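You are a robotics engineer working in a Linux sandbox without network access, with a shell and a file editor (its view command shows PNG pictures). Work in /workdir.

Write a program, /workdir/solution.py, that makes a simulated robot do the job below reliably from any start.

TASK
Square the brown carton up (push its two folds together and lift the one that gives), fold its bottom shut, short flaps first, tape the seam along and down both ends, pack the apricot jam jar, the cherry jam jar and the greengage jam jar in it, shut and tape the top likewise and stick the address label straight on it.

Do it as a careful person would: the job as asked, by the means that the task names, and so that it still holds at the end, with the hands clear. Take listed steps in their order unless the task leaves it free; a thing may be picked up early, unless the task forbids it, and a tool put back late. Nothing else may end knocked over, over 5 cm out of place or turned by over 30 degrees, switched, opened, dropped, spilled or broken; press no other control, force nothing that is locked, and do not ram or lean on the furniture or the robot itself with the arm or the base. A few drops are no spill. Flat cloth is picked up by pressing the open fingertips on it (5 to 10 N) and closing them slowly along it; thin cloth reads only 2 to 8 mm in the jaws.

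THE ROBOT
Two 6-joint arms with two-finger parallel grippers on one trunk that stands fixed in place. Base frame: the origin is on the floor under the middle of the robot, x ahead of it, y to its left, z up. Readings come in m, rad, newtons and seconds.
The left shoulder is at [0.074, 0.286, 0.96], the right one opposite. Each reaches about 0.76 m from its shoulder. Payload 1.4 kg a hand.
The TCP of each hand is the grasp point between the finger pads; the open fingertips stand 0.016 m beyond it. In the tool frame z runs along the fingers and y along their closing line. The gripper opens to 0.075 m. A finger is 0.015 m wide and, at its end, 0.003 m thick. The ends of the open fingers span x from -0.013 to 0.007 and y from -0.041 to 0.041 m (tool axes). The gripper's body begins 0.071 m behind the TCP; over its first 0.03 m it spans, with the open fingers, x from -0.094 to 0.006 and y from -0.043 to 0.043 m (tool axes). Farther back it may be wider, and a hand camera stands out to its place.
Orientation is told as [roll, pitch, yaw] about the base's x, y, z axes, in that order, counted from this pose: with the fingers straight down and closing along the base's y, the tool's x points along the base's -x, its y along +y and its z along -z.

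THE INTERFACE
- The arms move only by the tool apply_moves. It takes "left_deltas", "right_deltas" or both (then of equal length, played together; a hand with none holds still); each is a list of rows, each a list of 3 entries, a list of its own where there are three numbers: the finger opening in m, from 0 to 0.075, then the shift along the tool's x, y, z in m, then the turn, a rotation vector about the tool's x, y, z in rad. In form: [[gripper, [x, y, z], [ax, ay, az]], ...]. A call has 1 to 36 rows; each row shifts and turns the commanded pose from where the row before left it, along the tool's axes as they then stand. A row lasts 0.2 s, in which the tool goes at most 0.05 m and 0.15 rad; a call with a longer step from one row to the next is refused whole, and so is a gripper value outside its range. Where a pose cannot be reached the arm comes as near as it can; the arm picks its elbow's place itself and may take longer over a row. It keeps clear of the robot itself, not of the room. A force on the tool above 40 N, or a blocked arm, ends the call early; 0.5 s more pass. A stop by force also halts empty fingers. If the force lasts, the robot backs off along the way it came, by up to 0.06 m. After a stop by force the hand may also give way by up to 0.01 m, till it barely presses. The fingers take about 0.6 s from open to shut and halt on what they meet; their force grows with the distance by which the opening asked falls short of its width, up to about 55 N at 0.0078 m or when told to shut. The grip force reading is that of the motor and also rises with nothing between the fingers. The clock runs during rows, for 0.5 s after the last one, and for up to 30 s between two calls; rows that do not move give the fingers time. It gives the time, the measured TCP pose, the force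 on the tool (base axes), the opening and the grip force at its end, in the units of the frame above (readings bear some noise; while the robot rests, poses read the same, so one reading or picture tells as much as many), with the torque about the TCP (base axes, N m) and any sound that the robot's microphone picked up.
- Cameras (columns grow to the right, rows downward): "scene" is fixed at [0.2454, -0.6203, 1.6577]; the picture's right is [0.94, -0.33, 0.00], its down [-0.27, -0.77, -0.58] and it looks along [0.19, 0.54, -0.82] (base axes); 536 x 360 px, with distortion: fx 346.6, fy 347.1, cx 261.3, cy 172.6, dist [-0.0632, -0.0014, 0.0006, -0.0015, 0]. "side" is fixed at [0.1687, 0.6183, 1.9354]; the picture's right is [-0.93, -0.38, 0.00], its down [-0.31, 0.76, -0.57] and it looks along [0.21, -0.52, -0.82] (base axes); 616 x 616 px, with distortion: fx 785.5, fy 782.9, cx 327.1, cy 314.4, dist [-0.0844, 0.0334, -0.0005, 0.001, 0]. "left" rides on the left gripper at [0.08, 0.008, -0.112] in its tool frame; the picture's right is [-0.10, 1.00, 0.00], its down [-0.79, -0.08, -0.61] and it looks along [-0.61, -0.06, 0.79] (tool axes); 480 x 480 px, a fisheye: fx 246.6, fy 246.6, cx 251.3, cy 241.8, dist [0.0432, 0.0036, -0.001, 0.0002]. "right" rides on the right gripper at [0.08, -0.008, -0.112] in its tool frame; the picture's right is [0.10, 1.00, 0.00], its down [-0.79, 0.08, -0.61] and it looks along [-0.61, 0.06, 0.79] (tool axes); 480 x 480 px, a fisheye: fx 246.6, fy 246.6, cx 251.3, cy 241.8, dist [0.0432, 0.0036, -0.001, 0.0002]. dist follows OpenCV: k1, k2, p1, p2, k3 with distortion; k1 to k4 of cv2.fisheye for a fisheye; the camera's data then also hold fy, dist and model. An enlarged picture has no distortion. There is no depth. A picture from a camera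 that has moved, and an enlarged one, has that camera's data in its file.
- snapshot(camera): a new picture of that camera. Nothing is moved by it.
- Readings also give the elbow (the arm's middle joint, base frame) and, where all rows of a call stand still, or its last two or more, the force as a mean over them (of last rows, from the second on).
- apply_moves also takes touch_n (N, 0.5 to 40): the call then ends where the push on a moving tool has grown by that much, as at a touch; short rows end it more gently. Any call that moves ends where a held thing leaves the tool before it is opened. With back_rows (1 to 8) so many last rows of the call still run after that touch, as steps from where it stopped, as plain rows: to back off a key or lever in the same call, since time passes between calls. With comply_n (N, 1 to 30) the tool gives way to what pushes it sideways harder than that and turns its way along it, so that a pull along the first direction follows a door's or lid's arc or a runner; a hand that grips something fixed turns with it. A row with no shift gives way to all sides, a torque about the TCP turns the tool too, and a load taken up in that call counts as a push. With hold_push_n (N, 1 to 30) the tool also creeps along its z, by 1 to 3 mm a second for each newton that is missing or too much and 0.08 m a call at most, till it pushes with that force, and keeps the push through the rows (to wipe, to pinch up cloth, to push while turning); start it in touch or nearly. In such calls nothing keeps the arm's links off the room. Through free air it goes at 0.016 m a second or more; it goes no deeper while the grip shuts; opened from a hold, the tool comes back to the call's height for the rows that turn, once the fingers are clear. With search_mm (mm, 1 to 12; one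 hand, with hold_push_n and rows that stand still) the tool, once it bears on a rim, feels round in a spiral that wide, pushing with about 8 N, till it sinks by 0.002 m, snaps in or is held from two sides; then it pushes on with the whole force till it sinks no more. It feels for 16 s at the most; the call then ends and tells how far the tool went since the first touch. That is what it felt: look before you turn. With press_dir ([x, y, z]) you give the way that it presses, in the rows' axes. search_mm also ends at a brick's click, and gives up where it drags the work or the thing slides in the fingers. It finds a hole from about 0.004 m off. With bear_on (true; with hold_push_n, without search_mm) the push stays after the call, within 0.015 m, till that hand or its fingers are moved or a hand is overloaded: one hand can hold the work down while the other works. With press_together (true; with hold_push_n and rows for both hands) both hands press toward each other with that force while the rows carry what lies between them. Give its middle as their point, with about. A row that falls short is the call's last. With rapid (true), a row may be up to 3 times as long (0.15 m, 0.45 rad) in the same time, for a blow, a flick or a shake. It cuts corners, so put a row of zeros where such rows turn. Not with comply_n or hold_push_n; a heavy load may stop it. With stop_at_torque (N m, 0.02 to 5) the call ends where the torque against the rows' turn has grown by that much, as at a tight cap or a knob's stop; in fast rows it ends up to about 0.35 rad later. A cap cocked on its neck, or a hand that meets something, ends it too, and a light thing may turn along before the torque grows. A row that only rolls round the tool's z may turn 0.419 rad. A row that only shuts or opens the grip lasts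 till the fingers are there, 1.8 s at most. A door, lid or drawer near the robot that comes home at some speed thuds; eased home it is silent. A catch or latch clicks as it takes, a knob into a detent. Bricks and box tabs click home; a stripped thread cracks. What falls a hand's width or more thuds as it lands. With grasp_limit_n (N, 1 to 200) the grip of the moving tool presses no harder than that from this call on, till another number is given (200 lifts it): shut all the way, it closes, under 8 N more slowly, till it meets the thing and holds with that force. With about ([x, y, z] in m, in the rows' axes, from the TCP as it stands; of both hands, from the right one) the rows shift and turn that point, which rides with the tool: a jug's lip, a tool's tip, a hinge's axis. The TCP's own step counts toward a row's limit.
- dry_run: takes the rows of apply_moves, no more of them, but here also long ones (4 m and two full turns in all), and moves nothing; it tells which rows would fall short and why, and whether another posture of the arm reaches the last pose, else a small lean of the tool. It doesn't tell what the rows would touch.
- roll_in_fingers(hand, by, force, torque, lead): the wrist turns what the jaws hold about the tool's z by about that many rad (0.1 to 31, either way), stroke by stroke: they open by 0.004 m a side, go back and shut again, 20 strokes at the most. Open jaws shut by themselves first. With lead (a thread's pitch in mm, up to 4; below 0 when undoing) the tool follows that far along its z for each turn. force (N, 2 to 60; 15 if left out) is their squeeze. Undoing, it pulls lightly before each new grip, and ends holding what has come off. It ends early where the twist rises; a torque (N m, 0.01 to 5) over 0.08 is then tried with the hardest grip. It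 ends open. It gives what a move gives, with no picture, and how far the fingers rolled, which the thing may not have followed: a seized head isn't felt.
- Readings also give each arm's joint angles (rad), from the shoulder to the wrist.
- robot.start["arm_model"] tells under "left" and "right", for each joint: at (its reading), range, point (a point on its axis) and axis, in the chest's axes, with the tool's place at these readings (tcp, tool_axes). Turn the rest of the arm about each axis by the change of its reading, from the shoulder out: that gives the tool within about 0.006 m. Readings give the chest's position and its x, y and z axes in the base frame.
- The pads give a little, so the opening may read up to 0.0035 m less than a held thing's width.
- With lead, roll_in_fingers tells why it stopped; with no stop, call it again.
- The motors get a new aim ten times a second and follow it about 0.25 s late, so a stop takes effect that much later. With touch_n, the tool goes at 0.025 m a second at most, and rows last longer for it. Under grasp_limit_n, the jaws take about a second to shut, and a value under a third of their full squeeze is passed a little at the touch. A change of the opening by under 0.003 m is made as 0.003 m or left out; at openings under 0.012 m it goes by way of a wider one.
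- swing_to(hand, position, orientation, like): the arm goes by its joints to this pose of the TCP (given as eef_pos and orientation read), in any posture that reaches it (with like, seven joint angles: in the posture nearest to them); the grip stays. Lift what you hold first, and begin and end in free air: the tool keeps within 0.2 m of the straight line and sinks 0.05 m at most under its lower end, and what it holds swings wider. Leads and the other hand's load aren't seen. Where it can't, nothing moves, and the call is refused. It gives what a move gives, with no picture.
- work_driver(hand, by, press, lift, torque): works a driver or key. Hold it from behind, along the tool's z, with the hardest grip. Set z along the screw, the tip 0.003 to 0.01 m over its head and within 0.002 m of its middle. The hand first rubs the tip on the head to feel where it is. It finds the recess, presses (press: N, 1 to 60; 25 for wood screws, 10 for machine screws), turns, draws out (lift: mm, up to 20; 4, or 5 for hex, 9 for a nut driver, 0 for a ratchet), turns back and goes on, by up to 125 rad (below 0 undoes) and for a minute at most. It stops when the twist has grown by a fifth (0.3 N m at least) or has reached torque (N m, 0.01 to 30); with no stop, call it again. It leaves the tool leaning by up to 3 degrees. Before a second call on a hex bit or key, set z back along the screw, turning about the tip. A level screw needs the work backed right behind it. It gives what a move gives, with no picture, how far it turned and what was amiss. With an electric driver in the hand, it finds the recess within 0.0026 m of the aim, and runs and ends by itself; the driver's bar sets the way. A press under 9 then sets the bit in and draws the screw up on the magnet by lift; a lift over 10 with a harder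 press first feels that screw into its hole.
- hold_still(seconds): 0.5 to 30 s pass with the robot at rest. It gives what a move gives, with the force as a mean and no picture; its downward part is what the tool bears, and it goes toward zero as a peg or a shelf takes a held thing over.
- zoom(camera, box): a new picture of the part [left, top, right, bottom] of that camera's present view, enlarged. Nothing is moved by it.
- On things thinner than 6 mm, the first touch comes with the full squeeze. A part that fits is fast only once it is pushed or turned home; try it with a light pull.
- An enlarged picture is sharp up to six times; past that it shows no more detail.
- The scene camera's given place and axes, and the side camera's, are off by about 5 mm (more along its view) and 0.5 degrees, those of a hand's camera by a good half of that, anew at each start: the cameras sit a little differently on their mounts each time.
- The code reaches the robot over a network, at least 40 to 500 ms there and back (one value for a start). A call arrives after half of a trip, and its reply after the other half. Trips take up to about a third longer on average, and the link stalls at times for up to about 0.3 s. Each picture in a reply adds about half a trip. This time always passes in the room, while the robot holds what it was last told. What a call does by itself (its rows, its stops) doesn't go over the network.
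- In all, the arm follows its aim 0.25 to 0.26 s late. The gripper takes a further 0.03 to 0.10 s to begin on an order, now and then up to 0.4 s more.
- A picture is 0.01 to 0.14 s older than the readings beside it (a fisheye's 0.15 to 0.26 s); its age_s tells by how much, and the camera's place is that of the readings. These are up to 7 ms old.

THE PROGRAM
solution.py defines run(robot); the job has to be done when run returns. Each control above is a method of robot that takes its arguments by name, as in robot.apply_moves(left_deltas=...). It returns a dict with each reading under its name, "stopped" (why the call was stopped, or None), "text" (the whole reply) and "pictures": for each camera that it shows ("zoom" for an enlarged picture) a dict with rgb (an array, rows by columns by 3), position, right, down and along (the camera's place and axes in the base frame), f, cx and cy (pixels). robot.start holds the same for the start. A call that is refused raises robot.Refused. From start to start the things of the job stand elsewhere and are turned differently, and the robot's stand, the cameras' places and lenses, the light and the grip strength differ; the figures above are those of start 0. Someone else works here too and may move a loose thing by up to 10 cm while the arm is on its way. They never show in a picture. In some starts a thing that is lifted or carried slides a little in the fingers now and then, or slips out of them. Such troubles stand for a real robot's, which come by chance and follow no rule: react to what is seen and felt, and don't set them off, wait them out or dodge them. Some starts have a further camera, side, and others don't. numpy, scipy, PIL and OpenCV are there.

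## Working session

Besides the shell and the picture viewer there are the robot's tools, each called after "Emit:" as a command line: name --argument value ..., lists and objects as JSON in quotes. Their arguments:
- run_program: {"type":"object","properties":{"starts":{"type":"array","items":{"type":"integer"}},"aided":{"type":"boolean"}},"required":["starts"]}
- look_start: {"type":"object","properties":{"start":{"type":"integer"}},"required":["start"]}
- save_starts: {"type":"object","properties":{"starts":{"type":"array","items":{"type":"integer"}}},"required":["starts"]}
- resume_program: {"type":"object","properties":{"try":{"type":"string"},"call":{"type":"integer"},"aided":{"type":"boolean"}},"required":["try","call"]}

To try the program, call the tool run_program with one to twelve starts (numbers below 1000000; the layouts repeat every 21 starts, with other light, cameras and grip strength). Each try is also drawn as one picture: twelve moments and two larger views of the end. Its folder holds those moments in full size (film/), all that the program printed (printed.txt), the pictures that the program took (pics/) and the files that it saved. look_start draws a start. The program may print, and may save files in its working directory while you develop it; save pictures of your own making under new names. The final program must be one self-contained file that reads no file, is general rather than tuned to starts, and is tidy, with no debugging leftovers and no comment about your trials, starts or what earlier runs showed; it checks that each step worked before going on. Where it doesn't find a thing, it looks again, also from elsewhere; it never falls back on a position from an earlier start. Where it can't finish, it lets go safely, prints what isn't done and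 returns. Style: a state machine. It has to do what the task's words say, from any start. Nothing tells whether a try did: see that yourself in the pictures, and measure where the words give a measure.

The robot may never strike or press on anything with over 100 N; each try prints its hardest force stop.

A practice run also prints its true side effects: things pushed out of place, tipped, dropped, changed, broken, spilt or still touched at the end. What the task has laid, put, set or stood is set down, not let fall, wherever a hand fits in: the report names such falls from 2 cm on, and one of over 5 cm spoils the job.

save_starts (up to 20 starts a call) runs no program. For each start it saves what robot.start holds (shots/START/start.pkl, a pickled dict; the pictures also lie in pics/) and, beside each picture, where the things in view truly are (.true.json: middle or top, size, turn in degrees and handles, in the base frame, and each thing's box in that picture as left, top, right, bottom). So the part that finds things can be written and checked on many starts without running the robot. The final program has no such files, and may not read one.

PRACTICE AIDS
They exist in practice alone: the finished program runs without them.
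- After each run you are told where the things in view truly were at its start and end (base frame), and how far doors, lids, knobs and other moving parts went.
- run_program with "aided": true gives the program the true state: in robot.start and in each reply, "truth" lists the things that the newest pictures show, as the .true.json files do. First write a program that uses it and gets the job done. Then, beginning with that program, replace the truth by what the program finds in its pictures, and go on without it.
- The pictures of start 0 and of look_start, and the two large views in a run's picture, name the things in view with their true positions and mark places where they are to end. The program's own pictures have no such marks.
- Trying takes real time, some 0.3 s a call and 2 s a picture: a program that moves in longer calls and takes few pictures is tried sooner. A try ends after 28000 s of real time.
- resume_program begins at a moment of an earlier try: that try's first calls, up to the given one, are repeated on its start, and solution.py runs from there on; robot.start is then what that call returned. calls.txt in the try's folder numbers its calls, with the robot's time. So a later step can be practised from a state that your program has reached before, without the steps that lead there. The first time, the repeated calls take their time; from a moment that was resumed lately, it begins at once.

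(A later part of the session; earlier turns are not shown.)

View /tmp/m.png

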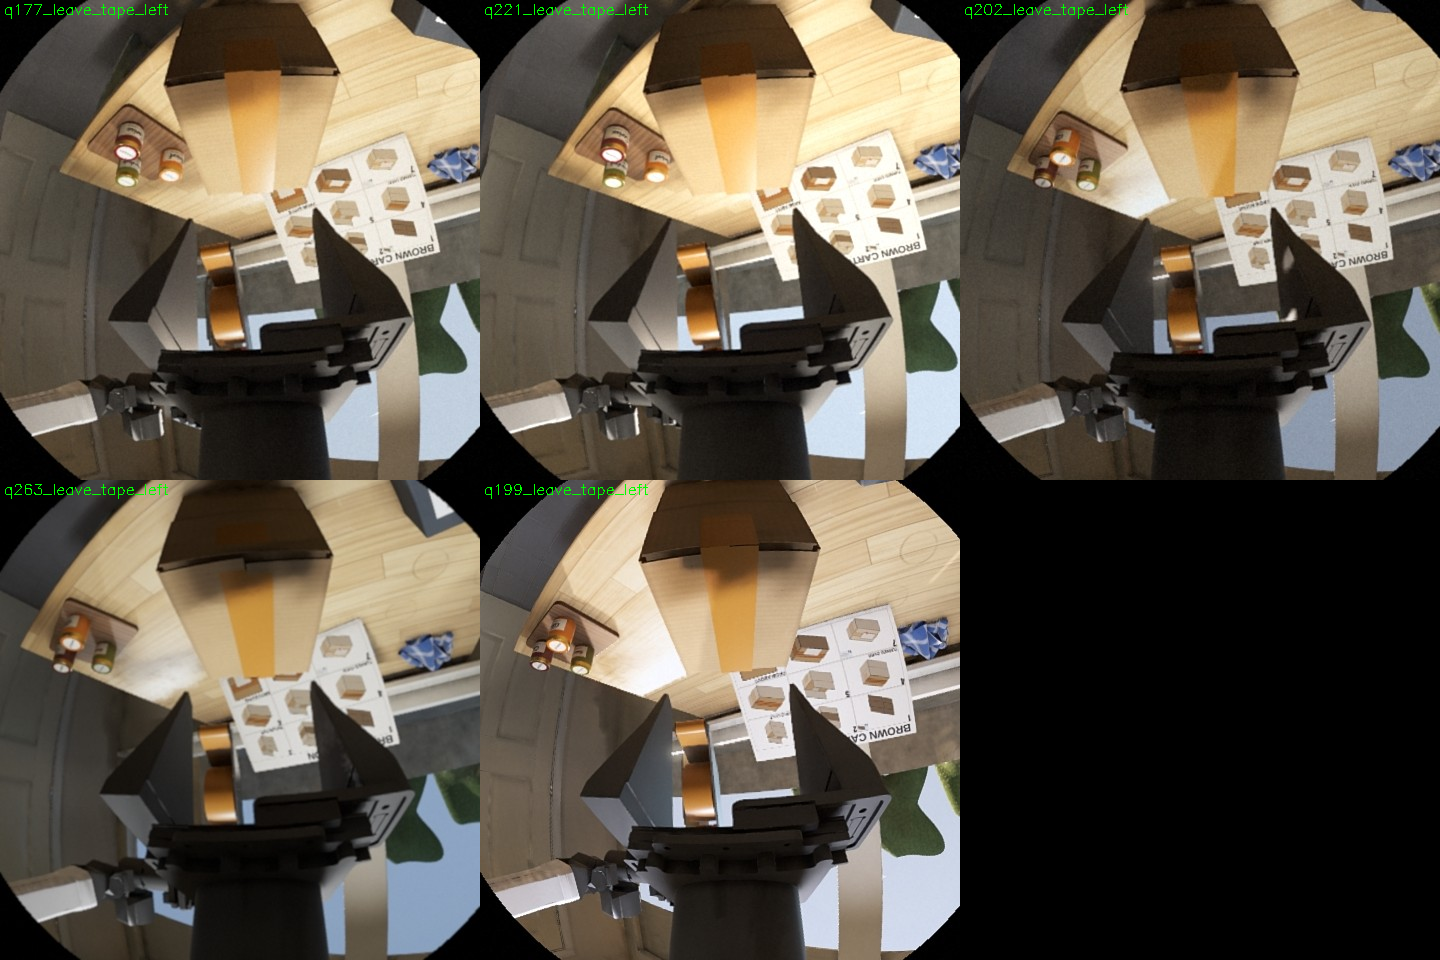

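```bash
cd /workdir/runs; cat > /tmp/f.sh <<'E'
# usage: f.sh run start fromstate tostate
awk -v a="^== $3" -v b="^== $4" '$0~a{p=1} $0~b{p=0} p' /workdir/runs/$1_start$2/log.txt | sed -E 's/deg \[[^]]*\]//; s/ +/ /g; s/\[ /[/g; s/\. / /g; s/\.\]/]/g; s/; the commanded pose is now the measured one//; s/ btf=[-0-9]+ bw=[-0-9]+//; s/ [0-9.]+s$//; s/approached as far as the arm can//; s/\(the readings are from after the stop\)//' | cut -c1-175
E
chmod +x /tmp/f.sh; /tmp/f.sh 093 17 fetch_gun tip_over | sed -E 's/ (ftf|ltf|rtf|rw)=[-0-9]+//g' | head -85
```

```text
== fetch_gun call 127 t=258.2
 see [131] tape gun r 0.025 score 0.73 (0.599 -0.189) yaw -89.7 |
shut r p [0.601 -0.185 0.773] err [2 4 8] F [-3.2 -0.7 3.3] w 0.0221 m 0.16
!! [135] stopped in row 9 (right hand): the held thing left the tool []
== fetch_gun call 136 t=273.7
 see [140] tape gun r 0.025 score 0.63 (0.566 -0.153) yaw -83.2 |
 see [144] tape gun r 0.025 score 0.76 (0.568 -0.152) yaw -85.2 |
!! [146] stopped in row 4 (right hand): the force on the tool passed its limit at 40 N  []
shut r p [0.571 -0.151 0.763] err [4 1 -2] F [2.6 0.1 0.1] w 0.0 m 0.33
== fetch_gun call 149 t=293.9
 see [153] tape gun r 0.025 score 0.71 (0.509 -0.166) yaw -63.9 |
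 see [157] tape gun r 0.025 score 0.75 (0.510 -0.163) yaw -65.9 |
shut r p [0.513 -0.163 0.768] err [3 1 3] F [-2.8 -2.5 1.7] w 0.0218 m 0.44
== aim_gun call 161 t=312.5
 see [165] carton l 0.025 score 0.17 (0.418 -0.028) yaw -44.1 skew -0.05 [88, 88, 91, 85] | err 31 -152 yaw 0.9 skew -0.07 true 86 87 48 35 BAD
 see [167] carton lss 0.025 score 0.09 (0.431 -0.038) yaw -43.1 skew -0.20 [88, 88, 91, 39] | err 44 -163 yaw 1.9 skew -0.22 true 86 87 48 35 BAD
 see [167] carton lss 0.12 score 0.34 (0.378 0.121) yaw -44.6 skew 0.02 [88, 88, 47, 37] | err -9 -4 yaw 0.4 skew 0.01 true 86 87 48 35
 see [171] carton l 0.025 score 0.37 (0.377 0.120) yaw -45.3 skew -0.00 [88, 88, 48, 36] | err -10 -5 yaw -0.3 skew -0.01 true 86 87 48 35
roller 0.41 -0.009 [6 0 -4]
== shut_flaps call 173 t=330.1
hold l p [0.315 0.178 0.908] err [-8 3 -6] F [-1.3 -0.5 23 ] w 0.0386 m 0.81
 bbf=59 fbf=90 lbf=90 lw=90 rbf=90 [0.401, 0.138, 0.905] -46.0 tilt 90
 see [179] carton l 0.01 score 0.23 (0.378 0.134) yaw -45.6 skew -0.01 [90, 90, 61, 94] | err -23 -3 yaw 0.4 skew -0.02 true 90 90 59 90 BAD
== aim_gun call 180 t=341.7
!! [183] stopped in row 2 (right hand): the arm was blocked []
 see [184] carton l 0.025 score 0.46 (0.403 0.139) yaw -49.5 skew 0.01 [88, 88, 51, 48] | err -8 -4 yaw 0.5 skew 0.00 true 87 87 51 48
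 see [188] carton l 0.025 score 0.39 (0.403 0.141) yaw -48.9 skew 0.02 [88, 88, 52, 48] | err -8 -3 yaw 1.1 skew 0.01 true 87 87 51 48
roller 0.40 -0.009 [4 2 0]
== shut_flaps call 190 t=353.1
hold l p [0.342 0.205 0.909] err [-9 5 -5] F [-0.4 1 23.4] w 0.0392 m 0.82
 bbf=90 fbf=90 lbf=90 lw=90 rbf=90 [0.414, 0.145, 0.906] -50.0 tilt 90
 see [196] carton l 0.01 score 0.22 (0.401 0.143) yaw -48.6 skew -0.00 [90, 90, 92, 97] | err -13 -2 yaw 1.4 skew -0.00 true 90 90 90 90
== tape_far_end call 196 t=362.0
roll 0.121 -0.068 -10 1 0 at [120 10 -74] true [126 8 -78] F [1 2 -4] 
!! [198] stopped in row 3 (right hand): the arm was blocked []
roll 0.117 -0.058 -10 6 0 at [117 -3 -76] true [126 -2 -78] F [2 -0 -4] 
!! [199] stopped in row 9 (right hand): the arm was blocked []
roll 0.117 -0.040 -10 7 0 at [116 -10 -69] true [125 -8 -72] F [1 -0 -4] 
roll 0.117 -0.016 -10 6 0 at [113 18 -25] true [126 17 -29] F [6 -2 -5] rip
roll 0.117 -0.006 -5 3.2 0 at [116 17 -9] true [126 17 -14] F [4 2 -4] rip
roll 0.117 0.000 -5 3.2 0 at [116 13 -1] true [124 14 -6] F [3 3 -4] 
!! [203] stopped in row 2 (right hand): the arm was blocked []
roll 0.117 0.006 -5 3.2 0 at [92 7 13] true [95 8 11] F [1 -2 -1] 
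roll 0.100 0.012 0 0 9 at [99 10 9] true [104 14 11] F [-1 -2 5] rip
== tape_seam call 204 t=378.7
roll 0.080 0.012 0 1.2 9 at [93 11 10] true [102 12 10] F [0 1 5] 
roll 0.055 0.012 0 1.2 9 at [63 9 10] true [70 10 11] F [1 1 6] rip
roll 0.027 0.012 0 1.2 9 at [31 12 10] true [39 15 11] F [1 -3 5] rip
steady l p [0.434 0.188 0.914] err [0 -0 -0] F [0.6 2.3 17.9] w 0.0504 m 0.10
 bbf=90 fbf=90 lbf=90 lw=90 rbf=90 [0.416, 0.146, 0.906] -50.0 tilt 90
!! [210] None ['right hand out of reach, : row 10 (row 10: the arm would meet the other arm; short by 0.009 m and 0.017 rad)']
roll -0.015 0.012 16 1.2 9 at [-9 13 11] true [-2 15 11] F [2 -2 4] rip
!! [211] None ['right hand out of reach, : row 1 (row 1: the arm would meet the other arm; short by 0.006 m and 0.017 rad)']
roll -0.050 0.012 36 1.2 9 at [-9 13 11] true [-2 15 11] F [2 -2 5] 
roll -0.012 0.012 16 0 2 at [41 18 13] true [42 20 12] F [-1 2 3] rip, rip
roll -0.012 0.012 16 0 2 at [67 22 12] true [68 24 11] F [-0 2 2] rip
roll -0.050 0.012 36 1.2 9 at [7 20 11] true [16 21 11] F [2 -1 6] rip, rip
== tape_near_end call 214 t=401.1
!! [215] None ['right hand out of reach, : row 3 (row 3: the arm would meet the other arm; short by 0.01 m and 0.035 rad)']
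roll -0.072 0.012 54 1.2 9 at [3 20 11] true [10 22 11] F [1 -2 4] 
!! [216] None ['right hand out of reach, : row 1 (row 1: the arm would meet the other arm; short by 0.006 m and 0.0 rad)']
roll -0.090 0.012 54 1.2 7 at [3 20 11] true [10 22 11] F [2 -1 5] 
roll -0.050 0.012 36 0 2 at [62 37 11] true [63 40 11] F [-1 1 4] 
roll -0.050 0.012 36 0 2 at [83 36 10] true [86 39 11] F [-1 1 6] 
roll -0.072 0.012 54 1.2 9 at [33 31 10] true [40 33 11] F [3 -0 9] 
!! [220] None ['right hand out of reach, : row 5 (row 5: the arm would meet the other arm; short by 0.003 m and 0.0 rad)']
roll -0.090 0.012 54 1.2 7 at [10 28 10] true [19 31 11] F [2 -1 6] 
roll -0.050 0.012 36 0 2 at [69 21 11] true [73 24 12] F [-1 2 4] rip
roll -0.050 0.012 36 0 2 at [89 17 10] true [91 21 12] F [-1 1 6] rip
roll -0.072 0.012 54 1.2 9 at [32 13 9] true [41 16 12] F [2 -0 9] rip
roll -0.090 0.012 54 1.2 7 at [7 12 10] true [15 13 11] F [2 -1 6] rip
roll -0.102 0.014 54 2 3 at [8 5 12] true [14 7 11] F [0 0 3] 
roll -0.109 0.014 54 2 3 at [28 14 12] true [31 15 11] F [-2 1 5] rip
roll -0.116 0.014 54 2 3 at [21 9 12] true [28 12 11] F [0 1 3] 
roll -0.123 0.014 54 2 3 at [18 7 12] true [25 9 11] F [1 1 2] 
roll -0.130 0.014 54 2 3 at [14 1 12] true [22 3 11] F [1 -1 1] rip
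roll -0.137 0.014 54 2 3 at [13 1 12] true [21 4 11] F [1 -1 2] 
roll -0.144 0.014 54 2 3 at [8 5 13] true [15 6 11] F [2 -2 0] 
roll -0.119 -0.020 54 -2 1.2 at [44 22 10] true [46 25 11] F [-1 -0 6] rip
roll -0.117 -0.024 54 -5 1.2 at [53 19 8] true [58 22 12] F [-1 1 10] 
!! [234] stopped in row 3 (right hand): the arm was blocked []
roll -0.117 -0.042 54 -6 1.2 at [52 22 12] true [60 24 13] F [-0 -0 3] 
!! [235] None ['right hand out of reach, : row 4 (row 4: the arm would meet the other arm; short by 0.009 m and 0.017 rad)']
roll -0.121 -0.020 54 -1 1.2 at [42 15 15] true [47 15 13] F [2 -2 -2] 
!! [236] None ['right hand out of reach, : row 1 (row 1: the arm would meet the other arm; short by 0.005 m and 0.0 rad)']
```

```bash
cd /workdir/runs; for s in 5 13; do echo "### $s"; /tmp/f.sh 093 $s fetch_gun tip_over | sed -E 's/ (ftf|ltf|rtf|rw)=[-0-9]+//g' | head -44; done
```

```text
### 5
== fetch_gun call 127 t=247.2
 see [131] tape gun r 0.025 score 0.84 (0.662 -0.136) yaw -89.9 |
shut r p [0.661 -0.134 0.771] err [-1 2 6] F [-2.9 -0.1 3.5] w 0.0218 m 0.11
== aim_gun call 135 t=261.5
 see [139] carton l 0.025 score 0.31 (0.426 0.077) yaw -21.8 skew 0.08 [88, 88, 49, 37] | err -2 -3 yaw 1.2 skew 0.04 true 88 89 52 33
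roller 0.38 -0.019 [-7 -23 -8]
== shut_flaps call 141 t=270.1
hold l p [0.346 0.11 0.91 ] err [-8 3 -4] F [-1.5 -1.3 23.8] w 0.0383 m 0.83
 bbf=60 bw=92 fbf=90 lbf=90 lw=88 rbf=90 [0.432, 0.093, 0.906] -24.0 tilt 90
 see [147] carton l 0.01 score 0.18 (0.424 0.086) yaw -25.0 skew 0.02 [90, 90, 75, 95] | err -12 -6 yaw -1.0 skew -0.02 true 90 90 60 90
== tape_far_end call 147 t=278.6
roll 0.121 -0.068 -10 1 0 at [129 19 -83] true [123 -8 -89] F [6 2 -5] 
roll 0.117 -0.058 -10 6 0 at [123 19 -75] true [124 -9 -82] F [10 1 -5] 
roll 0.117 -0.040 -10 7 0 at [122 18 -58] true [124 -9 -65] F [7 -1 -6] 
roll 0.117 -0.016 -10 6 0 at [122 19 -33] true [122 -9 -40] F [7 -1 -6] 
roll 0.121 -0.066 -10 1 0 at [126 30 -64] true [124 6 -69] F [2 -1 -4] 
roll 0.121 -0.066 -10 1 0 at [126 31 -63] true [125 4 -70] F [3 1 -3] 
roll 0.117 -0.058 -10 6 0 at [123 30 -63] true [125 4 -70] F [10 1 -3] 
roll 0.117 -0.040 -10 7 0 at [121 27 -57] true [124 -0 -65] F [8 -0 -6] 
roll 0.117 -0.016 -10 6 0 at [122 26 -36] true [124 -2 -44] F [8 -1 -7] rip
roll 0.117 -0.006 -5 3.2 0 at [123 26 -18] true [125 1 -25] F [6 2 -3] rip
roll 0.117 0.000 -5 3.2 0 at [124 27 -18] true [124 2 -26] F [3 -1 -5] 
roll 0.117 0.006 -5 3.2 0 at [124 30 -10] true [123 4 -16] F [3 -0 -6] 
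roll 0.117 0.012 -5 3.2 0 at [124 29 -7] true [124 3 -14] F [4 -1 -6] 
roll 0.117 0.018 -5 3.2 0 at [124 28 -2] true [123 2 -9] F [4 -1 -6] 
roll 0.117 0.024 -5 3.2 0 at [124 28 5] true [123 2 -2] F [2 -0 -5] rip
roll 0.117 0.030 -5 3.2 0 at [112 29 16] true [109 4 9] F [2 -1 -6] 
roll 0.100 0.012 0 0 9 at [124 9 -26] true [121 -16 -30] F [3 1 -4] 
== tape_seam call 164 t=301.6
roll 0.080 0.012 0 1.2 9 at [121 7 -58] true [121 -21 -62] F [9 0 -4] 
roll 0.055 0.012 0 1.2 9 at [110 6 -55] true [119 -23 -59] F [12 1 -4] 
roll 0.095 0.012 0 0 2 at [120 42 -2] true [122 15 -8] F [1 -3 -5] rip
roll 0.095 0.012 0 0 2 at [123 42 -3] true [122 17 -9] F [0 -3 -5] 
roll 0.080 0.012 0 1.2 9 at [118 20 -46] true [120 -7 -51] F [7 1 -4] rip
roll 0.055 0.012 0 1.2 9 at [111 13 -60] true [119 -15 -65] F [12 1 -4] 
roll 0.027 0.012 0 1.2 9 at [96 12 -50] true [112 -17 -54] F [12 2 -3] 
roll 0.060 0.012 0 0 2 at [99 44 -7] true [110 18 -14] F [3 -3 -5] rip
roll 0.060 0.012 0 0 2 at [111 54 -0] true [112 29 -8] F [1 -3 -4] 
roll 0.027 0.012 0 1.2 9 at [106 25 -48] true [113 -2 -54] F [10 1 -4] rip
steady l p [0.435 0.137 0.914] err [2 3 0] F [0 -2.5 13.8] w 0.049 m 0.69
 bbf=85 bw=91 fbf=51 lbf=89 lw=89 rbf=117 [0.416, 0.232, 0.906] -20.0 tilt 90
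roll -0.015 0.012 16 1.2 9 at [-86 -11 -86] true [-90 -35 -91] F [2 2 -3] 
roll 0.030 0.012 0 0 2 at [18 55 -16] true [10 30 -24] F [-4 -9 -5] 
roll 0.030 0.012 0 0 2 at [16 57 -15] true [10 32 -24] F [2 -2 -2] 
### 13
== fetch_gun call 172 t=308.9
 see [176] tape gun r 0.025 score 0.84 (0.667 -0.286) yaw -89.9 |
shut r p [0.671 -0.29 0.778] err [4 -5 13] F [-2.8 1 3.4] w 0.0217 m 0.11
== aim_gun call 180 t=322.8
 see [184] carton l 0.025 score 0.46 (0.442 -0.007) yaw -22.5 skew 0.03 [88, 88, 52, 37] | err 8 1 yaw 0.5 skew 0.01 true 88 88 52 38
roller 0.50 -0.002 [-5 -10 4]
== shut_flaps call 186 t=331.6
hold l p [0.359 0.024 0.911] err [-10 2 -3] F [-1.3 -1.7 23.5] w 0.0389 m 0.74
 bbf=61 fbf=90 lbf=90 lw=89 rbf=90 [0.439, 0.005, 0.906] -25.0 tilt 90
 see [192] carton l 0.01 score 0.20 (0.439 0.007) yaw -28.1 skew -0.06 [90, 90, 92, 91] | err -2 3 yaw -3.1 skew -0.08 true 90 90 61 90 BAD
== tape_far_end call 192 t=340.2
roll 0.121 -0.068 -10 1 0 at [118 1 -80] true [116 -11 -77] F [3 1 -4] 
roll 0.117 -0.058 -10 6 0 at [112 -0 -68] true [114 -11 -64] F [9 2 -5] 
roll 0.117 -0.040 -10 7 0 at [112 -0 -54] true [114 -12 -51] F [6 -1 -5] 
roll 0.117 -0.016 -10 6 0 at [112 2 -28] true [115 -11 -26] F [6 -1 -6] rip
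roll 0.117 -0.006 -5 3.2 0 at [115 4 -16] true [115 -7 -11] F [6 0 -4] 
roll 0.117 0.000 -5 3.2 0 at [116 3 -11] true [113 -10 -8] F [2 -0 -7] 
roll 0.117 0.006 -5 3.2 0 at [116 2 -9] true [115 -10 -6] F [3 -1 -6] 
roll 0.117 0.012 -5 3.2 0 at [109 1 2] true [110 -12 6] F [1 0 -5] 
roll 0.117 0.018 -5 3.2 0 at [100 -0 8] true [101 -11 11] F [1 0 -7] 
roll 0.100 0.012 0 0 9 at [115 -12 -32] true [114 -24 -28] F [4 0 -3] 
== tape_seam call 202 t=354.5
roll 0.080 0.012 0 1.2 9 at [113 -11 -44] true [115 -24 -39] F [9 1 -5] 
roll 0.055 0.012 0 1.2 9 at [106 -10 -32] true [110 -25 -27] F [11 0 -5] 
roll 0.095 0.012 0 0 2 at [102 16 5] true [102 3 9] F [-0 -1 -4] rip
roll 0.095 0.012 0 0 2 at [107 17 4] true [103 7 8] F [-2 -1 -5] 
roll 0.080 0.012 0 1.2 9 at [101 16 2] true [101 4 9] F [5 1 3] 
roll 0.055 0.012 0 1.2 9 at [99 11 3] true [102 0 9] F [7 2 1] 
roll 0.027 0.012 0 1.2 9 at [97 12 4] true [101 -0 10] F [10 1 0] 
roll 0.060 0.012 0 0 2 at [100 22 6] true [100 8 10] F [2 -4 -4] 
roll 0.060 0.012 0 0 2 at [102 24 5] true [103 13 9] F [1 -2 -4] 
roll 0.027 0.012 0 1.2 9 at [99 25 4] true [102 12 9] F [8 1 1] 
roll 0.060 0.012 0 0 2 at [101 16 7] true [103 4 11] F [7 3 -4] 
roll 0.060 0.012 0 0 2 at [101 3 7] true [100 -9 11] F [1 -1 -4] 
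roll 0.027 0.012 0 1.2 9 at [98 2 4] true [98 -9 10] F [9 3 1] 
roll 0.060 0.012 0 0 2 at [99 26 6] true [99 12 10] F [3 -4 -4] 
roll 0.060 0.012 0 0 2 at [103 32 4] true [102 18 9] F [-0 -3 -4] 
roll 0.027 0.012 0 1.2 9 at [99 33 3] true [103 19 8] F [8 2 2] 
roll 0.060 0.012 0 0 2 at [100 5 7] true [99 -8 12] F [7 4 -6] 
roll 0.060 0.012 0 0 2 at [100 -5 6] true [98 -19 11] F [1 -1 -4] 
roll 0.027 0.012 0 1.2 9 at [97 -6 4] true [99 -21 10] F [8 1 0] 
roll 0.060 0.012 0 0 2 at [99 8 6] true [98 -7 10] F [3 -4 -5] 
roll 0.060 0.012 0 0 2 at [101 14 5] true [99 1 10] F [1 -3 -5] 
roll 0.027 0.012 0 1.2 9 at [97 15 4] true [99 1 10] F [9 2 1] 
```

```bash
cd /workdir/runs; for s in 8 14; do echo "### $s"; /tmp/f.sh 093 $s fetch_gun tip_over | sed -E 's/ (ftf|ltf|rtf|rw)=[-0-9]+//g' | head -34; done; grep -h 'left the tool' 093_start*/log.txt
```

```text
### 8
== fetch_gun call 123 t=254.3
 see [127] tape gun r 0.025 score 0.75 (0.609 -0.140) yaw -90.1 |
shut r p [0.613 -0.137 0.766] err [3 3 1] F [-4.2 -1.4 2.8] w 0.0218 m 0.12
== aim_gun call 131 t=269.4
 see [135] carton l 0.025 score 0.43 (0.453 0.044) yaw -30.2 skew -0.00 [88, 88, 50, 34] | err 10 -2 yaw 0.8 skew -0.01 true 87 87 50 35
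roller 0.51 -0.014 [-6 -18 -2]
== shut_flaps call 137 t=279.1
hold l p [0.374 0.083 0.911] err [-12 -0 -3] F [-1.2 -1.8 24.5] w 0.0389 m 0.76
 bbf=64 fbf=86 lbf=90 lw=90 rbf=89 [0.449, 0.055, 0.906] -32.0 tilt 90
 see [143] carton l 0.01 score 0.28 (0.455 0.055) yaw -29.2 skew -0.05 [90, 90, 90, 93] | err 6 0 yaw 2.8 skew -0.06 true 90 89 64 86 BAD
== tape_far_end call 143 t=287.9
roll 0.121 -0.068 -10 1 0 at [117 10 -88] true [113 -10 -91] F [3 2 -5] 
roll 0.117 -0.058 -10 6 0 at [111 12 -77] true [112 -7 -80] F [6 -0 -6] 
roll 0.117 -0.040 -10 7 0 at [110 13 -61] true [113 -6 -65] F [6 -0 -4] 
roll 0.117 -0.016 -10 6 0 at [111 14 -36] true [113 -5 -40] F [5 -1 -6] rip
roll 0.117 -0.006 -5 3.2 0 at [113 17 -20] true [112 -3 -23] F [4 3 -4] 
roll 0.117 0.000 -5 3.2 0 at [113 16 -19] true [112 -3 -23] F [3 0 -6] 
roll 0.117 0.006 -5 3.2 0 at [113 15 -13] true [113 -4 -17] F [4 0 -7] 
roll 0.117 0.012 -5 3.2 0 at [113 15 -8] true [114 -5 -12] F [3 0 -5] 
roll 0.117 0.018 -5 3.2 0 at [114 14 -2] true [113 -4 -6] F [2 1 -6] 
roll 0.117 0.024 -5 3.2 0 at [106 13 10] true [104 -7 8] F [0 -0 -6] 
roll 0.117 0.030 -5 3.2 0 at [100 11 19] true [100 -8 16] F [1 -0 -5] 
roll 0.100 0.012 0 0 9 at [112 -14 -50] true [111 -32 -50] F [2 2 -3] 
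== tape_seam call 155 t=305.6
roll 0.080 0.012 0 1.2 9 at [111 -7 -60] true [112 -28 -61] F [9 1 -4] 
roll 0.055 0.012 0 1.2 9 at [107 -8 -59] true [112 -30 -60] F [10 3 -4] 
roll 0.095 0.012 0 0 2 at [110 16 -11] true [112 -3 -13] F [1 -2 -4] 
roll 0.095 0.012 0 0 2 at [114 26 -7] true [112 9 -9] F [-1 -3 -5] 
roll 0.080 0.012 0 1.2 9 at [109 3 -46] true [111 -14 -47] F [6 1 -4] 
roll 0.055 0.012 0 1.2 9 at [108 -2 -62] true [111 -22 -63] F [10 2 -5] 
roll 0.095 0.012 0 0 2 at [110 3 -16] true [111 -16 -19] F [5 2 -5] 
roll 0.095 0.012 0 0 2 at [113 5 -7] true [111 -11 -9] F [-1 -2 -5] 
roll 0.080 0.012 0 1.2 9 at [108 -15 -42] true [111 -36 -43] F [6 2 -4] 
roll 0.055 0.012 0 1.2 9 at [107 -19 -58] true [112 -39 -60] F [11 1 -4] 
### 14
== fetch_gun call 195 t=321.9
 see [199] tape gun r 0.025 score 0.74 (0.603 -0.295) yaw -92.0 |
shut r p [0.61 -0.294 0.776] err [7 1 11] F [-4.5 -0.4 2.1] w 0.0219 m 0.28
== aim_gun call 203 t=335.6
 see [207] carton l 0.025 score 0.36 (0.444 -0.029) yaw -24.3 skew 0.03 [88, 88, 51, 39] | err 2 -3 yaw -1.3 skew -0.02 true 88 89 53 37
roller 0.40 0.019 [-4 16 -9]
== shut_flaps call 209 t=343.7
hold l p [0.366 0.008 0.909] err [-6 4 -5] F [-0.6 0.5 23.9] w 0.0396 m 0.70
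 bbf=90 fbf=90 lbf=90 lw=87 rbf=90 [0.442, -0.016, 0.906] -25.0 tilt 90
 see [215] carton l 0.01 score 0.25 (0.444 -0.016) yaw -26.9 skew 0.09 [90, 90, 50, 93] | err -1 2 yaw -1.9 skew 0.04 true 90 90 90 90 BAD
== aim_gun call 216 t=354.3
 see [220] carton l 0.025 score 0.37 (0.444 -0.028) yaw -25.0 skew 0.04 [88, 88, 52, 48] | err -2 -4 yaw -0.0 skew 0.00 true 88 89 53 47
roller 0.44 0.012 [-3 16 -10]
== shut_flaps call 222 t=359.8
hold l p [0.364 0.012 0.909] err [-9 7 -5] F [-0.5 1.4 24.8] w 0.0392 m 0.71
 bbf=90 fbf=90 lbf=90 lw=87 rbf=90 [0.444, -0.022, 0.906] -25.0 tilt 90
 see [228] carton l 0.01 score 0.25 (0.447 -0.024) yaw -25.3 skew 0.06 [90, 90, 85, 89] | err -0 -0 yaw -0.3 skew 0.01 true 90 90 90 90
== tape_far_end call 228 t=367.6
roll 0.121 -0.068 -10 1 0 at [122 -14 -70] true [121 -1 -79] F [3 2 -4] 
roll 0.117 -0.058 -10 6 0 at [116 -14 -60] true [120 1 -69] F [8 1 -5] 
roll 0.117 -0.040 -10 7 0 at [115 -14 -40] true [121 -1 -50] F [6 0 -6] 
roll 0.117 -0.016 -10 6 0 at [115 -13 -18] true [121 0 -28] F [6 -1 -6] rip
roll 0.117 -0.006 -5 3.2 0 at [117 -11 -2] true [122 3 -12] F [5 1 -4] 
roll 0.117 0.000 -5 3.2 0 at [117 -12 -1] true [120 2 -11] F [3 0 -5] 
roll 0.117 0.006 -5 3.2 0 at [117 -13 4] true [122 3 -7] F [3 -0 -6] 
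roll 0.117 0.012 -5 3.2 0 at [113 -11 15] true [117 3 5] F [2 -1 -5] 
roll 0.117 0.018 -5 3.2 0 at [98 -14 22] true [100 1 12] F [0 -1 -4] 
roll 0.100 0.012 0 0 9 at [86 -16 17] true [85 -1 11] F [1 -0 6] rip
== tape_seam call 238 t=380.3
roll 0.080 0.012 0 1.2 9 at [82 -13 17] true [83 1 12] F [2 -0 5] rip
roll 0.055 0.012 0 1.2 9 at [63 -10 17] true [64 3 11] F [3 1 5] rip
roll 0.027 0.012 0 1.2 9 at [32 -12 17] true [33 4 11] F [2 -0 5] rip
steady l p [0.451 0.032 0.912] err [-3 4 -2] F [0.3 2.2 16.9] w 0.0503 m 0.56
 bbf=90 fbf=90 lbf=90 lw=87 rbf=90 [0.443, -0.023, 0.906] -25.0 tilt 90
!! [135] stopped in row 9 (right hand): the held thing left the tool; the commanded pose is now the measured one []
!! [552] stopped in row 10 (left hand): the held thing left the tool; the commanded pose is now the measured one ['left hand out of reach, approached as far as the arm can: row 9 (row 9: joint 4 at its end (1 is at the shoulder); short by 0.016 m and 0.122 rad)']
```

```bash
cd /workdir/runs; /tmp/f.sh 093 3 tip_over xxx | sed -E 's/ (bbf|fbf|lbf|rbf|rw)=[-0-9]+//g' | head -120
```

```text
== tip_over call 208 t=417.5
 see [213] carton lrss 0.025 score 0.37 (0.431 -0.017) yaw -32.5 skew -0.02 [90, 90, 90, 90] | err 3 -0 yaw -1.5 skew -0.02 true 90 90 90 90
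 see [213] carton lrss 0.12 score 0.36 (0.431 -0.017) yaw -32.5 skew -0.02 [90, 90, 90, 90] | err 3 -0 yaw -1.5 skew -0.02 true 90 90 90 90
squeezed l p [0.408 0.086 0.881] err [-1 -0 1] F [6.6 7.3 -0.2] w 0.075 m 0.54
squeezed r p [0.331 -0.041 0.883] err [3 -2 3] F [-4.7 -8.4 0.8] w 0.075 m 0.44
z 0.19 l p [0.432 0.072 0.934] err [3 -1 4] F [1.2 5.9 -0.1] w 0.075 m 0.22
z 0.19 r p [0.354 -0.055 0.935] err [5 -2 5] F [-3.3 -5.2 -2.1] w 0.075 m 0.63
 ftf=1 ltf=-1 lw=90 [0.458, -0.035, 0.931] -34.0 tilt 90
z 0.225 l p [0.468 0.063 0.97 ] err [-2 -2 5] F [-0.6 5.4 -1.8] w 0.075 m 0.10
z 0.225 r p [0.4 -0.069 0.961] err [5 -4 -4] F [-5.1 -6.9 -1.6] w 0.075 m 0.92
 ftf=1 ltf=-1 lw=90 [0.499, -0.038, 0.936] -28.0 tilt 88
z 0.245 l p [0.491 0.055 0.986] err [3 0 1] F [1.8 6.6 0.3] w 0.075 m 0.14
z 0.245 r p [0.417 -0.075 0.985] err [5 -0 0] F [-5.1 -7.1 -1.1] w 0.075 m 1.02
 ftf=1 ltf=-1 lw=90 [0.477, -0.02, 0.909] -15.0 tilt 89
z 0.215 l p [0.517 0.038 0.957] err [-0 0 2] F [-0.8 6.7 -1.9] w 0.075 m 0.11
z 0.215 r p [0.446 -0.093 0.955] err [3 -1 -0] F [-5.7 -4.3 -0.3] w 0.075 m 0.96
 ftf=1 ltf=-1 lw=90 [0.516, -0.045, 0.886] -27.0 tilt 89
z 0.175 l p [0.553 0.018 0.927] err [0 1 12] F [-0.8 7.7 1.2] w 0.075 m 0.08
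z 0.175 r p [0.482 -0.112 0.928] err [5 1 13] F [-5.7 -7.3 2.5] w 0.075 m 0.88
 ftf=1 ltf=-1 lw=90 rtf=1 None None tilt 90
 see [229] carton on its end lrss 0.07 score 0.41 (0.466 -0.012) yaw -31.6 skew 0.00 [0, 0, 0, 0] |
 see [229] carton lrss 0.07 score 0.10 (0.398 -0.076) yaw -35.1 skew -0.08 [90, 90, 90, 90] | err -96 -44 yaw 84.9 skew -0.08 true 90 90 90 90 BAD
 see [229] carton on its end lrss 0.025 score 0.41 (0.465 -0.012) yaw -31.7 skew 0.00 [0, 0, 0, 0] |
 see [229] carton on its end lrss 0.12 score 0.42 (0.465 -0.012) yaw -31.7 skew 0.00 [0, 0, 0, 0] |
== turn_over call 229 t=453.8
shut l p [0.379 -0.052 0.864] err [0 -3 -1] F [-0.8 1 1.1] w 0.0024 m 0.15
 ftf=1 ltf=-1 lw=90 rtf=1 None None tilt 89
edge l p [0.393 -0.072 0.919] err [3 -7 9] F [-2.9 3 2.1] w 0.0024 m 0.12
 ftf=1 ltf=-1 lw=90 rtf=1 [0.456, -0.023, 0.784] 150.0 tilt 90
z 0.157 l p [0.419 -0.084 0.9 ] err [7 -8 3] F [-1.7 1.6 1.4] w 0.0036 m 0.09
 ftf=0 ltf=-1 lw=90 rtf=1 [0.452, -0.018, 0.761] 150.0 tilt 90
z 0.136 l p [0.425 -0.086 0.884] err [-4 0 8] F [-1.8 0 10.8] w 0.0033 m 0.10
 ftf=0 ltf=-1 lw=90 rtf=1 [0.441, -0.009, 0.748] 150.0 tilt 90
 see [246] carton on its end lrss 0.07 score 0.15 (0.461 -0.018) yaw -33.0 skew 0.00 [0, 0, 0, 0] |
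 see [246] carton lrss 0.07 score 0.40 (0.445 -0.009) yaw -31.2 skew -0.00 [0, 0, 0, 0] | err 4 -0 yaw -1.2 skew -0.00 true 1 -1 0 0
 see [246] carton lrss 0.025 score 0.39 (0.445 -0.010) yaw -31.4 skew -0.01 [0, 0, 0, 0] | err 4 -1 yaw -1.4 skew -0.00 true 1 -1 0 0
 see [246] carton lrss 0.12 score 0.39 (0.445 -0.010) yaw -31.3 skew -0.00 [0, 0, 0, 0] | err 4 -1 yaw -1.3 skew -0.00 true 1 -1 0 0
== pack call 247 t=502.6
 see [249] next jar r 0.025 score 0.48 (0.341 -0.292) hue 28 | err -5 5
 see [251] next jar r 0.025 score 0.50 (0.344 -0.296) hue 30 | err -2 1
shut r p [0.345 -0.297 0.795] err [1 -1 1] F [0.2 -2.3 1.6] w 0.0507 m 0.78
 see [260] carton r 0.025 score 0.36 (0.446 -0.007) yaw -32.4 skew -0.03 [0, 0, 1, 1] | err 4 2 yaw -2.4 skew -0.02 true 1 -1 0 0
in r p [0.502 -0.046 0.815] err [-1 -3 -0] F [0 0.4 -1.2] w 0.0507 m 0.23
 ftf=0 ltf=-1 lw=90 rtf=1 None None tilt 90
down r p [0.501 -0.044 0.791] err [-1 -1 1] F [-0.2 0.5 -0.6] w 0.0507 m 0.23
 apricot jam jar [65 0 38] tilt 3
 apricot jam jar [65 0 37] tilt 0
 see [266] next jar r 0.04 score 0.44 (0.499 -0.041) hue 29 | err -2 1
== pack call 266 t=544.6
 see [268] next jar r 0.025 score 0.62 (0.344 -0.407) hue 6 | err -4 0
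 see [272] next jar r 0.025 score 0.64 (0.345 -0.407) hue 1 | err -3 -0
shut r p [0.346 -0.408 0.794] err [1 -0 -0] F [0.2 -0.5 3.6] w 0.0507 m 0.84
 see [281] carton r 0.025 score 0.39 (0.441 -0.007) yaw -30.1 skew 0.02 [0, -3, 1, 1] | err -0 2 yaw -0.1 skew 0.02 true 1 -1 0 0
in r p [0.445 -0.008 0.816] err [2 0 1] F [-0.1 -0.2 -1.7] w 0.0507 m 0.20
 ftf=0 ltf=-1 lw=90 rtf=1 [0.441, -0.009, 0.748] 150.0 tilt 90
down r p [0.442 -0.01 0.787] err [-2 -1 -3] F [0.1 -0.5 -1.3] w 0.0507 m 0.20
 cherry jam jar [1 -3 34] tilt 1
 cherry jam jar [1 -2 34] tilt 0
 see [287] next jar r 0.04 score 0.41 (0.447 -0.013) hue 13 | err 6 -4
== pack call 287 t=590.2
 see [290] next jar r 0.025 score 0.57 (0.427 -0.351) hue 53 | err -5 -1
 see [294] next jar r 0.025 score 0.59 (0.429 -0.351) hue 57 | err -3 -1
shut r p [0.43 -0.35 0.793] err [1 1 -1] F [-0.9 -1.1 3.5] w 0.051 m 0.62
 see [302] carton r 0.025 score 0.29 (0.439 -0.007) yaw -30.8 skew 0.00 [3, -1, 2, 0] | err -2 2 yaw -0.8 skew 0.00 true 1 -1 0 0
in r p [0.382 0.025 0.815] err [-2 -0 0] F [1 0.7 -1.6] w 0.051 m 0.22
 ftf=0 ltf=-1 lw=90 rtf=1 None None tilt 90
down r p [0.384 0.027 0.791] err [-0 1 1] F [0.7 -0.6 4 ] w 0.051 m 0.25
 greengage jam jar [-63 -0 38] tilt 1
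 greengage jam jar [-63 -0 37] tilt 0
 see [308] next jar r 0.04 score 0.46 (0.383 0.022) hue 37 | err -2 -3
 see [312] carton r 0.025 score 0.41 (0.446 -0.009) yaw -31.1 skew 0.04 [1, -1, -1, -1] | err 5 -0 yaw -1.1 skew 0.04 true 1 -1 0 0
== crease call 312 t=638.6
lean 0.4
shut r p [0.355 0.05 0.892] err [-1 2 3] F [-0.3 -1.1 4.2] w 0.0027 m 0.79
 ftf=0 ltf=-1 lw=90 rtf=0 None None tilt 90
52 r p [0.394 0.025 0.872] err [2 -1 3] F [-2.3 -0.7 2.5] w 0.0024 m 0.23
 ftf=0 ltf=-1 lw=90 rtf=49 None None tilt 90
30 r p [0.38 0.035 0.885] err [0 2 4] F [1.9 -0.2 1.9] w 0.0024 m 0.51
 ftf=0 ltf=-1 lw=90 rtf=30 None None tilt 90
 see [325] carton r 0.025 score 0.37 (0.434 -0.007) yaw -32.0 skew -0.22 [1, 0, -3, 0] | err -10 3 yaw -2.0 skew -0.21 true 24 -1 0 0 BAD
SUBST the carton crease err -10 3 yaw -2.0 skew -0.21 true 24 -1 0 0 BAD
== crease call 325 t=663.1
lean 0.4
shut r p [0.535 -0.066 0.888] err [-3 -4 -1] F [-0.7 -1 1.4] w 0.0024 m 0.13
 ftf=0 ltf=-0 lw=90 rtf=24 None None tilt 90
52 r p [0.496 -0.044 0.867] err [-4 -4 -2] F [-1.6 -0.8 5.3] w 0.0024 m 0.88
 ftf=0 ltf=51 lw=90 rtf=24 None None tilt 90
30 r p [0.511 -0.053 0.881] err [-3 -5 -1] F [-1.8 -1.8 -0.1] w 0.0024 m 0.84
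 ftf=0 ltf=30 lw=90 rtf=24 None None tilt 90
 see [338] carton r 0.025 score 0.41 (0.448 -0.009) yaw -27.7 skew 0.03 [-1, 28, -1, 0] | err 7 1 yaw 2.3 skew 0.03 true 24 25 0 0 BAD
SUBST the carton crease err 7 1 yaw 2.3 skew 0.03 true 24 25 0 0 BAD
== crease call 338 t=687.8
== fold_short call 338 t=687.8
touch l p [0.348 0 0.873] err [-3 -0 -5] F [-1.9 1.7 0.1] w 0.0 m 0.29
touch r p [0.502 -0.052 0.884] err [0 -4 -8] F [5.2 0.4 0.6] w 0.0747 m 0.28
 ftf=0 ltf=36 lw=90 rtf=25 None None tilt 90
55 l p [0.362 -0.008 0.861] err [-3 -0 -4] F [-3.1 1.7 5 ] w 0.0 m 0.31
55 r p [0.492 -0.046 0.874] err [3 -5 -5] F [5.1 -0.4 2.6] w 0.075 m 0.37
 ftf=0 ltf=50 lw=90 rtf=51 None None tilt 90
75 l p [0.367 -0.013 0.845] err [-5 -1 -3] F [-2.4 1 4.5] w 0.0 m 0.34
75 r p [0.489 -0.044 0.87 ] err [4 -6 -4] F [4.7 -0.3 2.7] w 0.075 m 0.40
 ftf=0 ltf=55 lw=90 rtf=75 None None tilt 90
94 l p [0.368 -0.014 0.829] err [-6 -1 -4] F [-1.5 -0.8 5 ] w 0.0 m 0.36
94 r p [0.484 -0.042 0.862] err [4 -6 -3] F [5 -1 2.6] w 0.0747 m 0.44
 ftf=0 ltf=63 lw=90 rtf=99 None None tilt 90
96 l p [0.368 -0.014 0.829] err [-5 -2 -2] F [0 -0.6 5 ] w 0.0 m 0.36
96 r p [0.48 -0.039 0.846] err [5 -7 -1] F [3.7 0.4 3.7] w 0.0747 m 0.51
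 ftf=0 ltf=79 lw=90 rtf=99 None None tilt 90
in l p [0.368 -0.014 0.829] err [-5 -2 -2] F [-0.5 -0.2 5.3] w 0.0 m 0.36
in r p [0.477 -0.038 0.829] err [11 -10 0] F [2.5 -0.7 4.3] w 0.0747 m 0.59
 ftf=0 ltf=96 lw=90 rtf=99 None None tilt 90
held l p [0.323 0.017 0.89 ] err [2 -0 -0] F [1.7 0 -1.8] w 0.0 m 0.23
held r p [0.476 -0.037 0.827] err [9 -9 -2] F [3.6 -1 5.9] w 0.0747 m 0.59
 ftf=0 ltf=97 lw=90 rtf=99 None None tilt 90
== fold_left call 348 t=707.0
 see [350] carton l 0.025 score 0.40 (0.445 -0.017) yaw -32.6 skew -0.07 [106, 98, -1, 2] | err 4 -7 yaw -2.6 skew -0.07 true 99 98 0 0
shut l p [0.418 0.094 0.878] err [0 2 -4] F [-2.2 0.5 -0.2] w 0.0027 m 0.46
 ftf=0 ltf=98 lw=90 rtf=100 None None tilt 90
36 l p [0.404 0.073 0.87 ] err [1 3 -4] F [-1.3 1.4 6.8] w 0.0027 m 0.46
 ftf=0 ltf=100 lw=90 rtf=101 None None tilt 90
```

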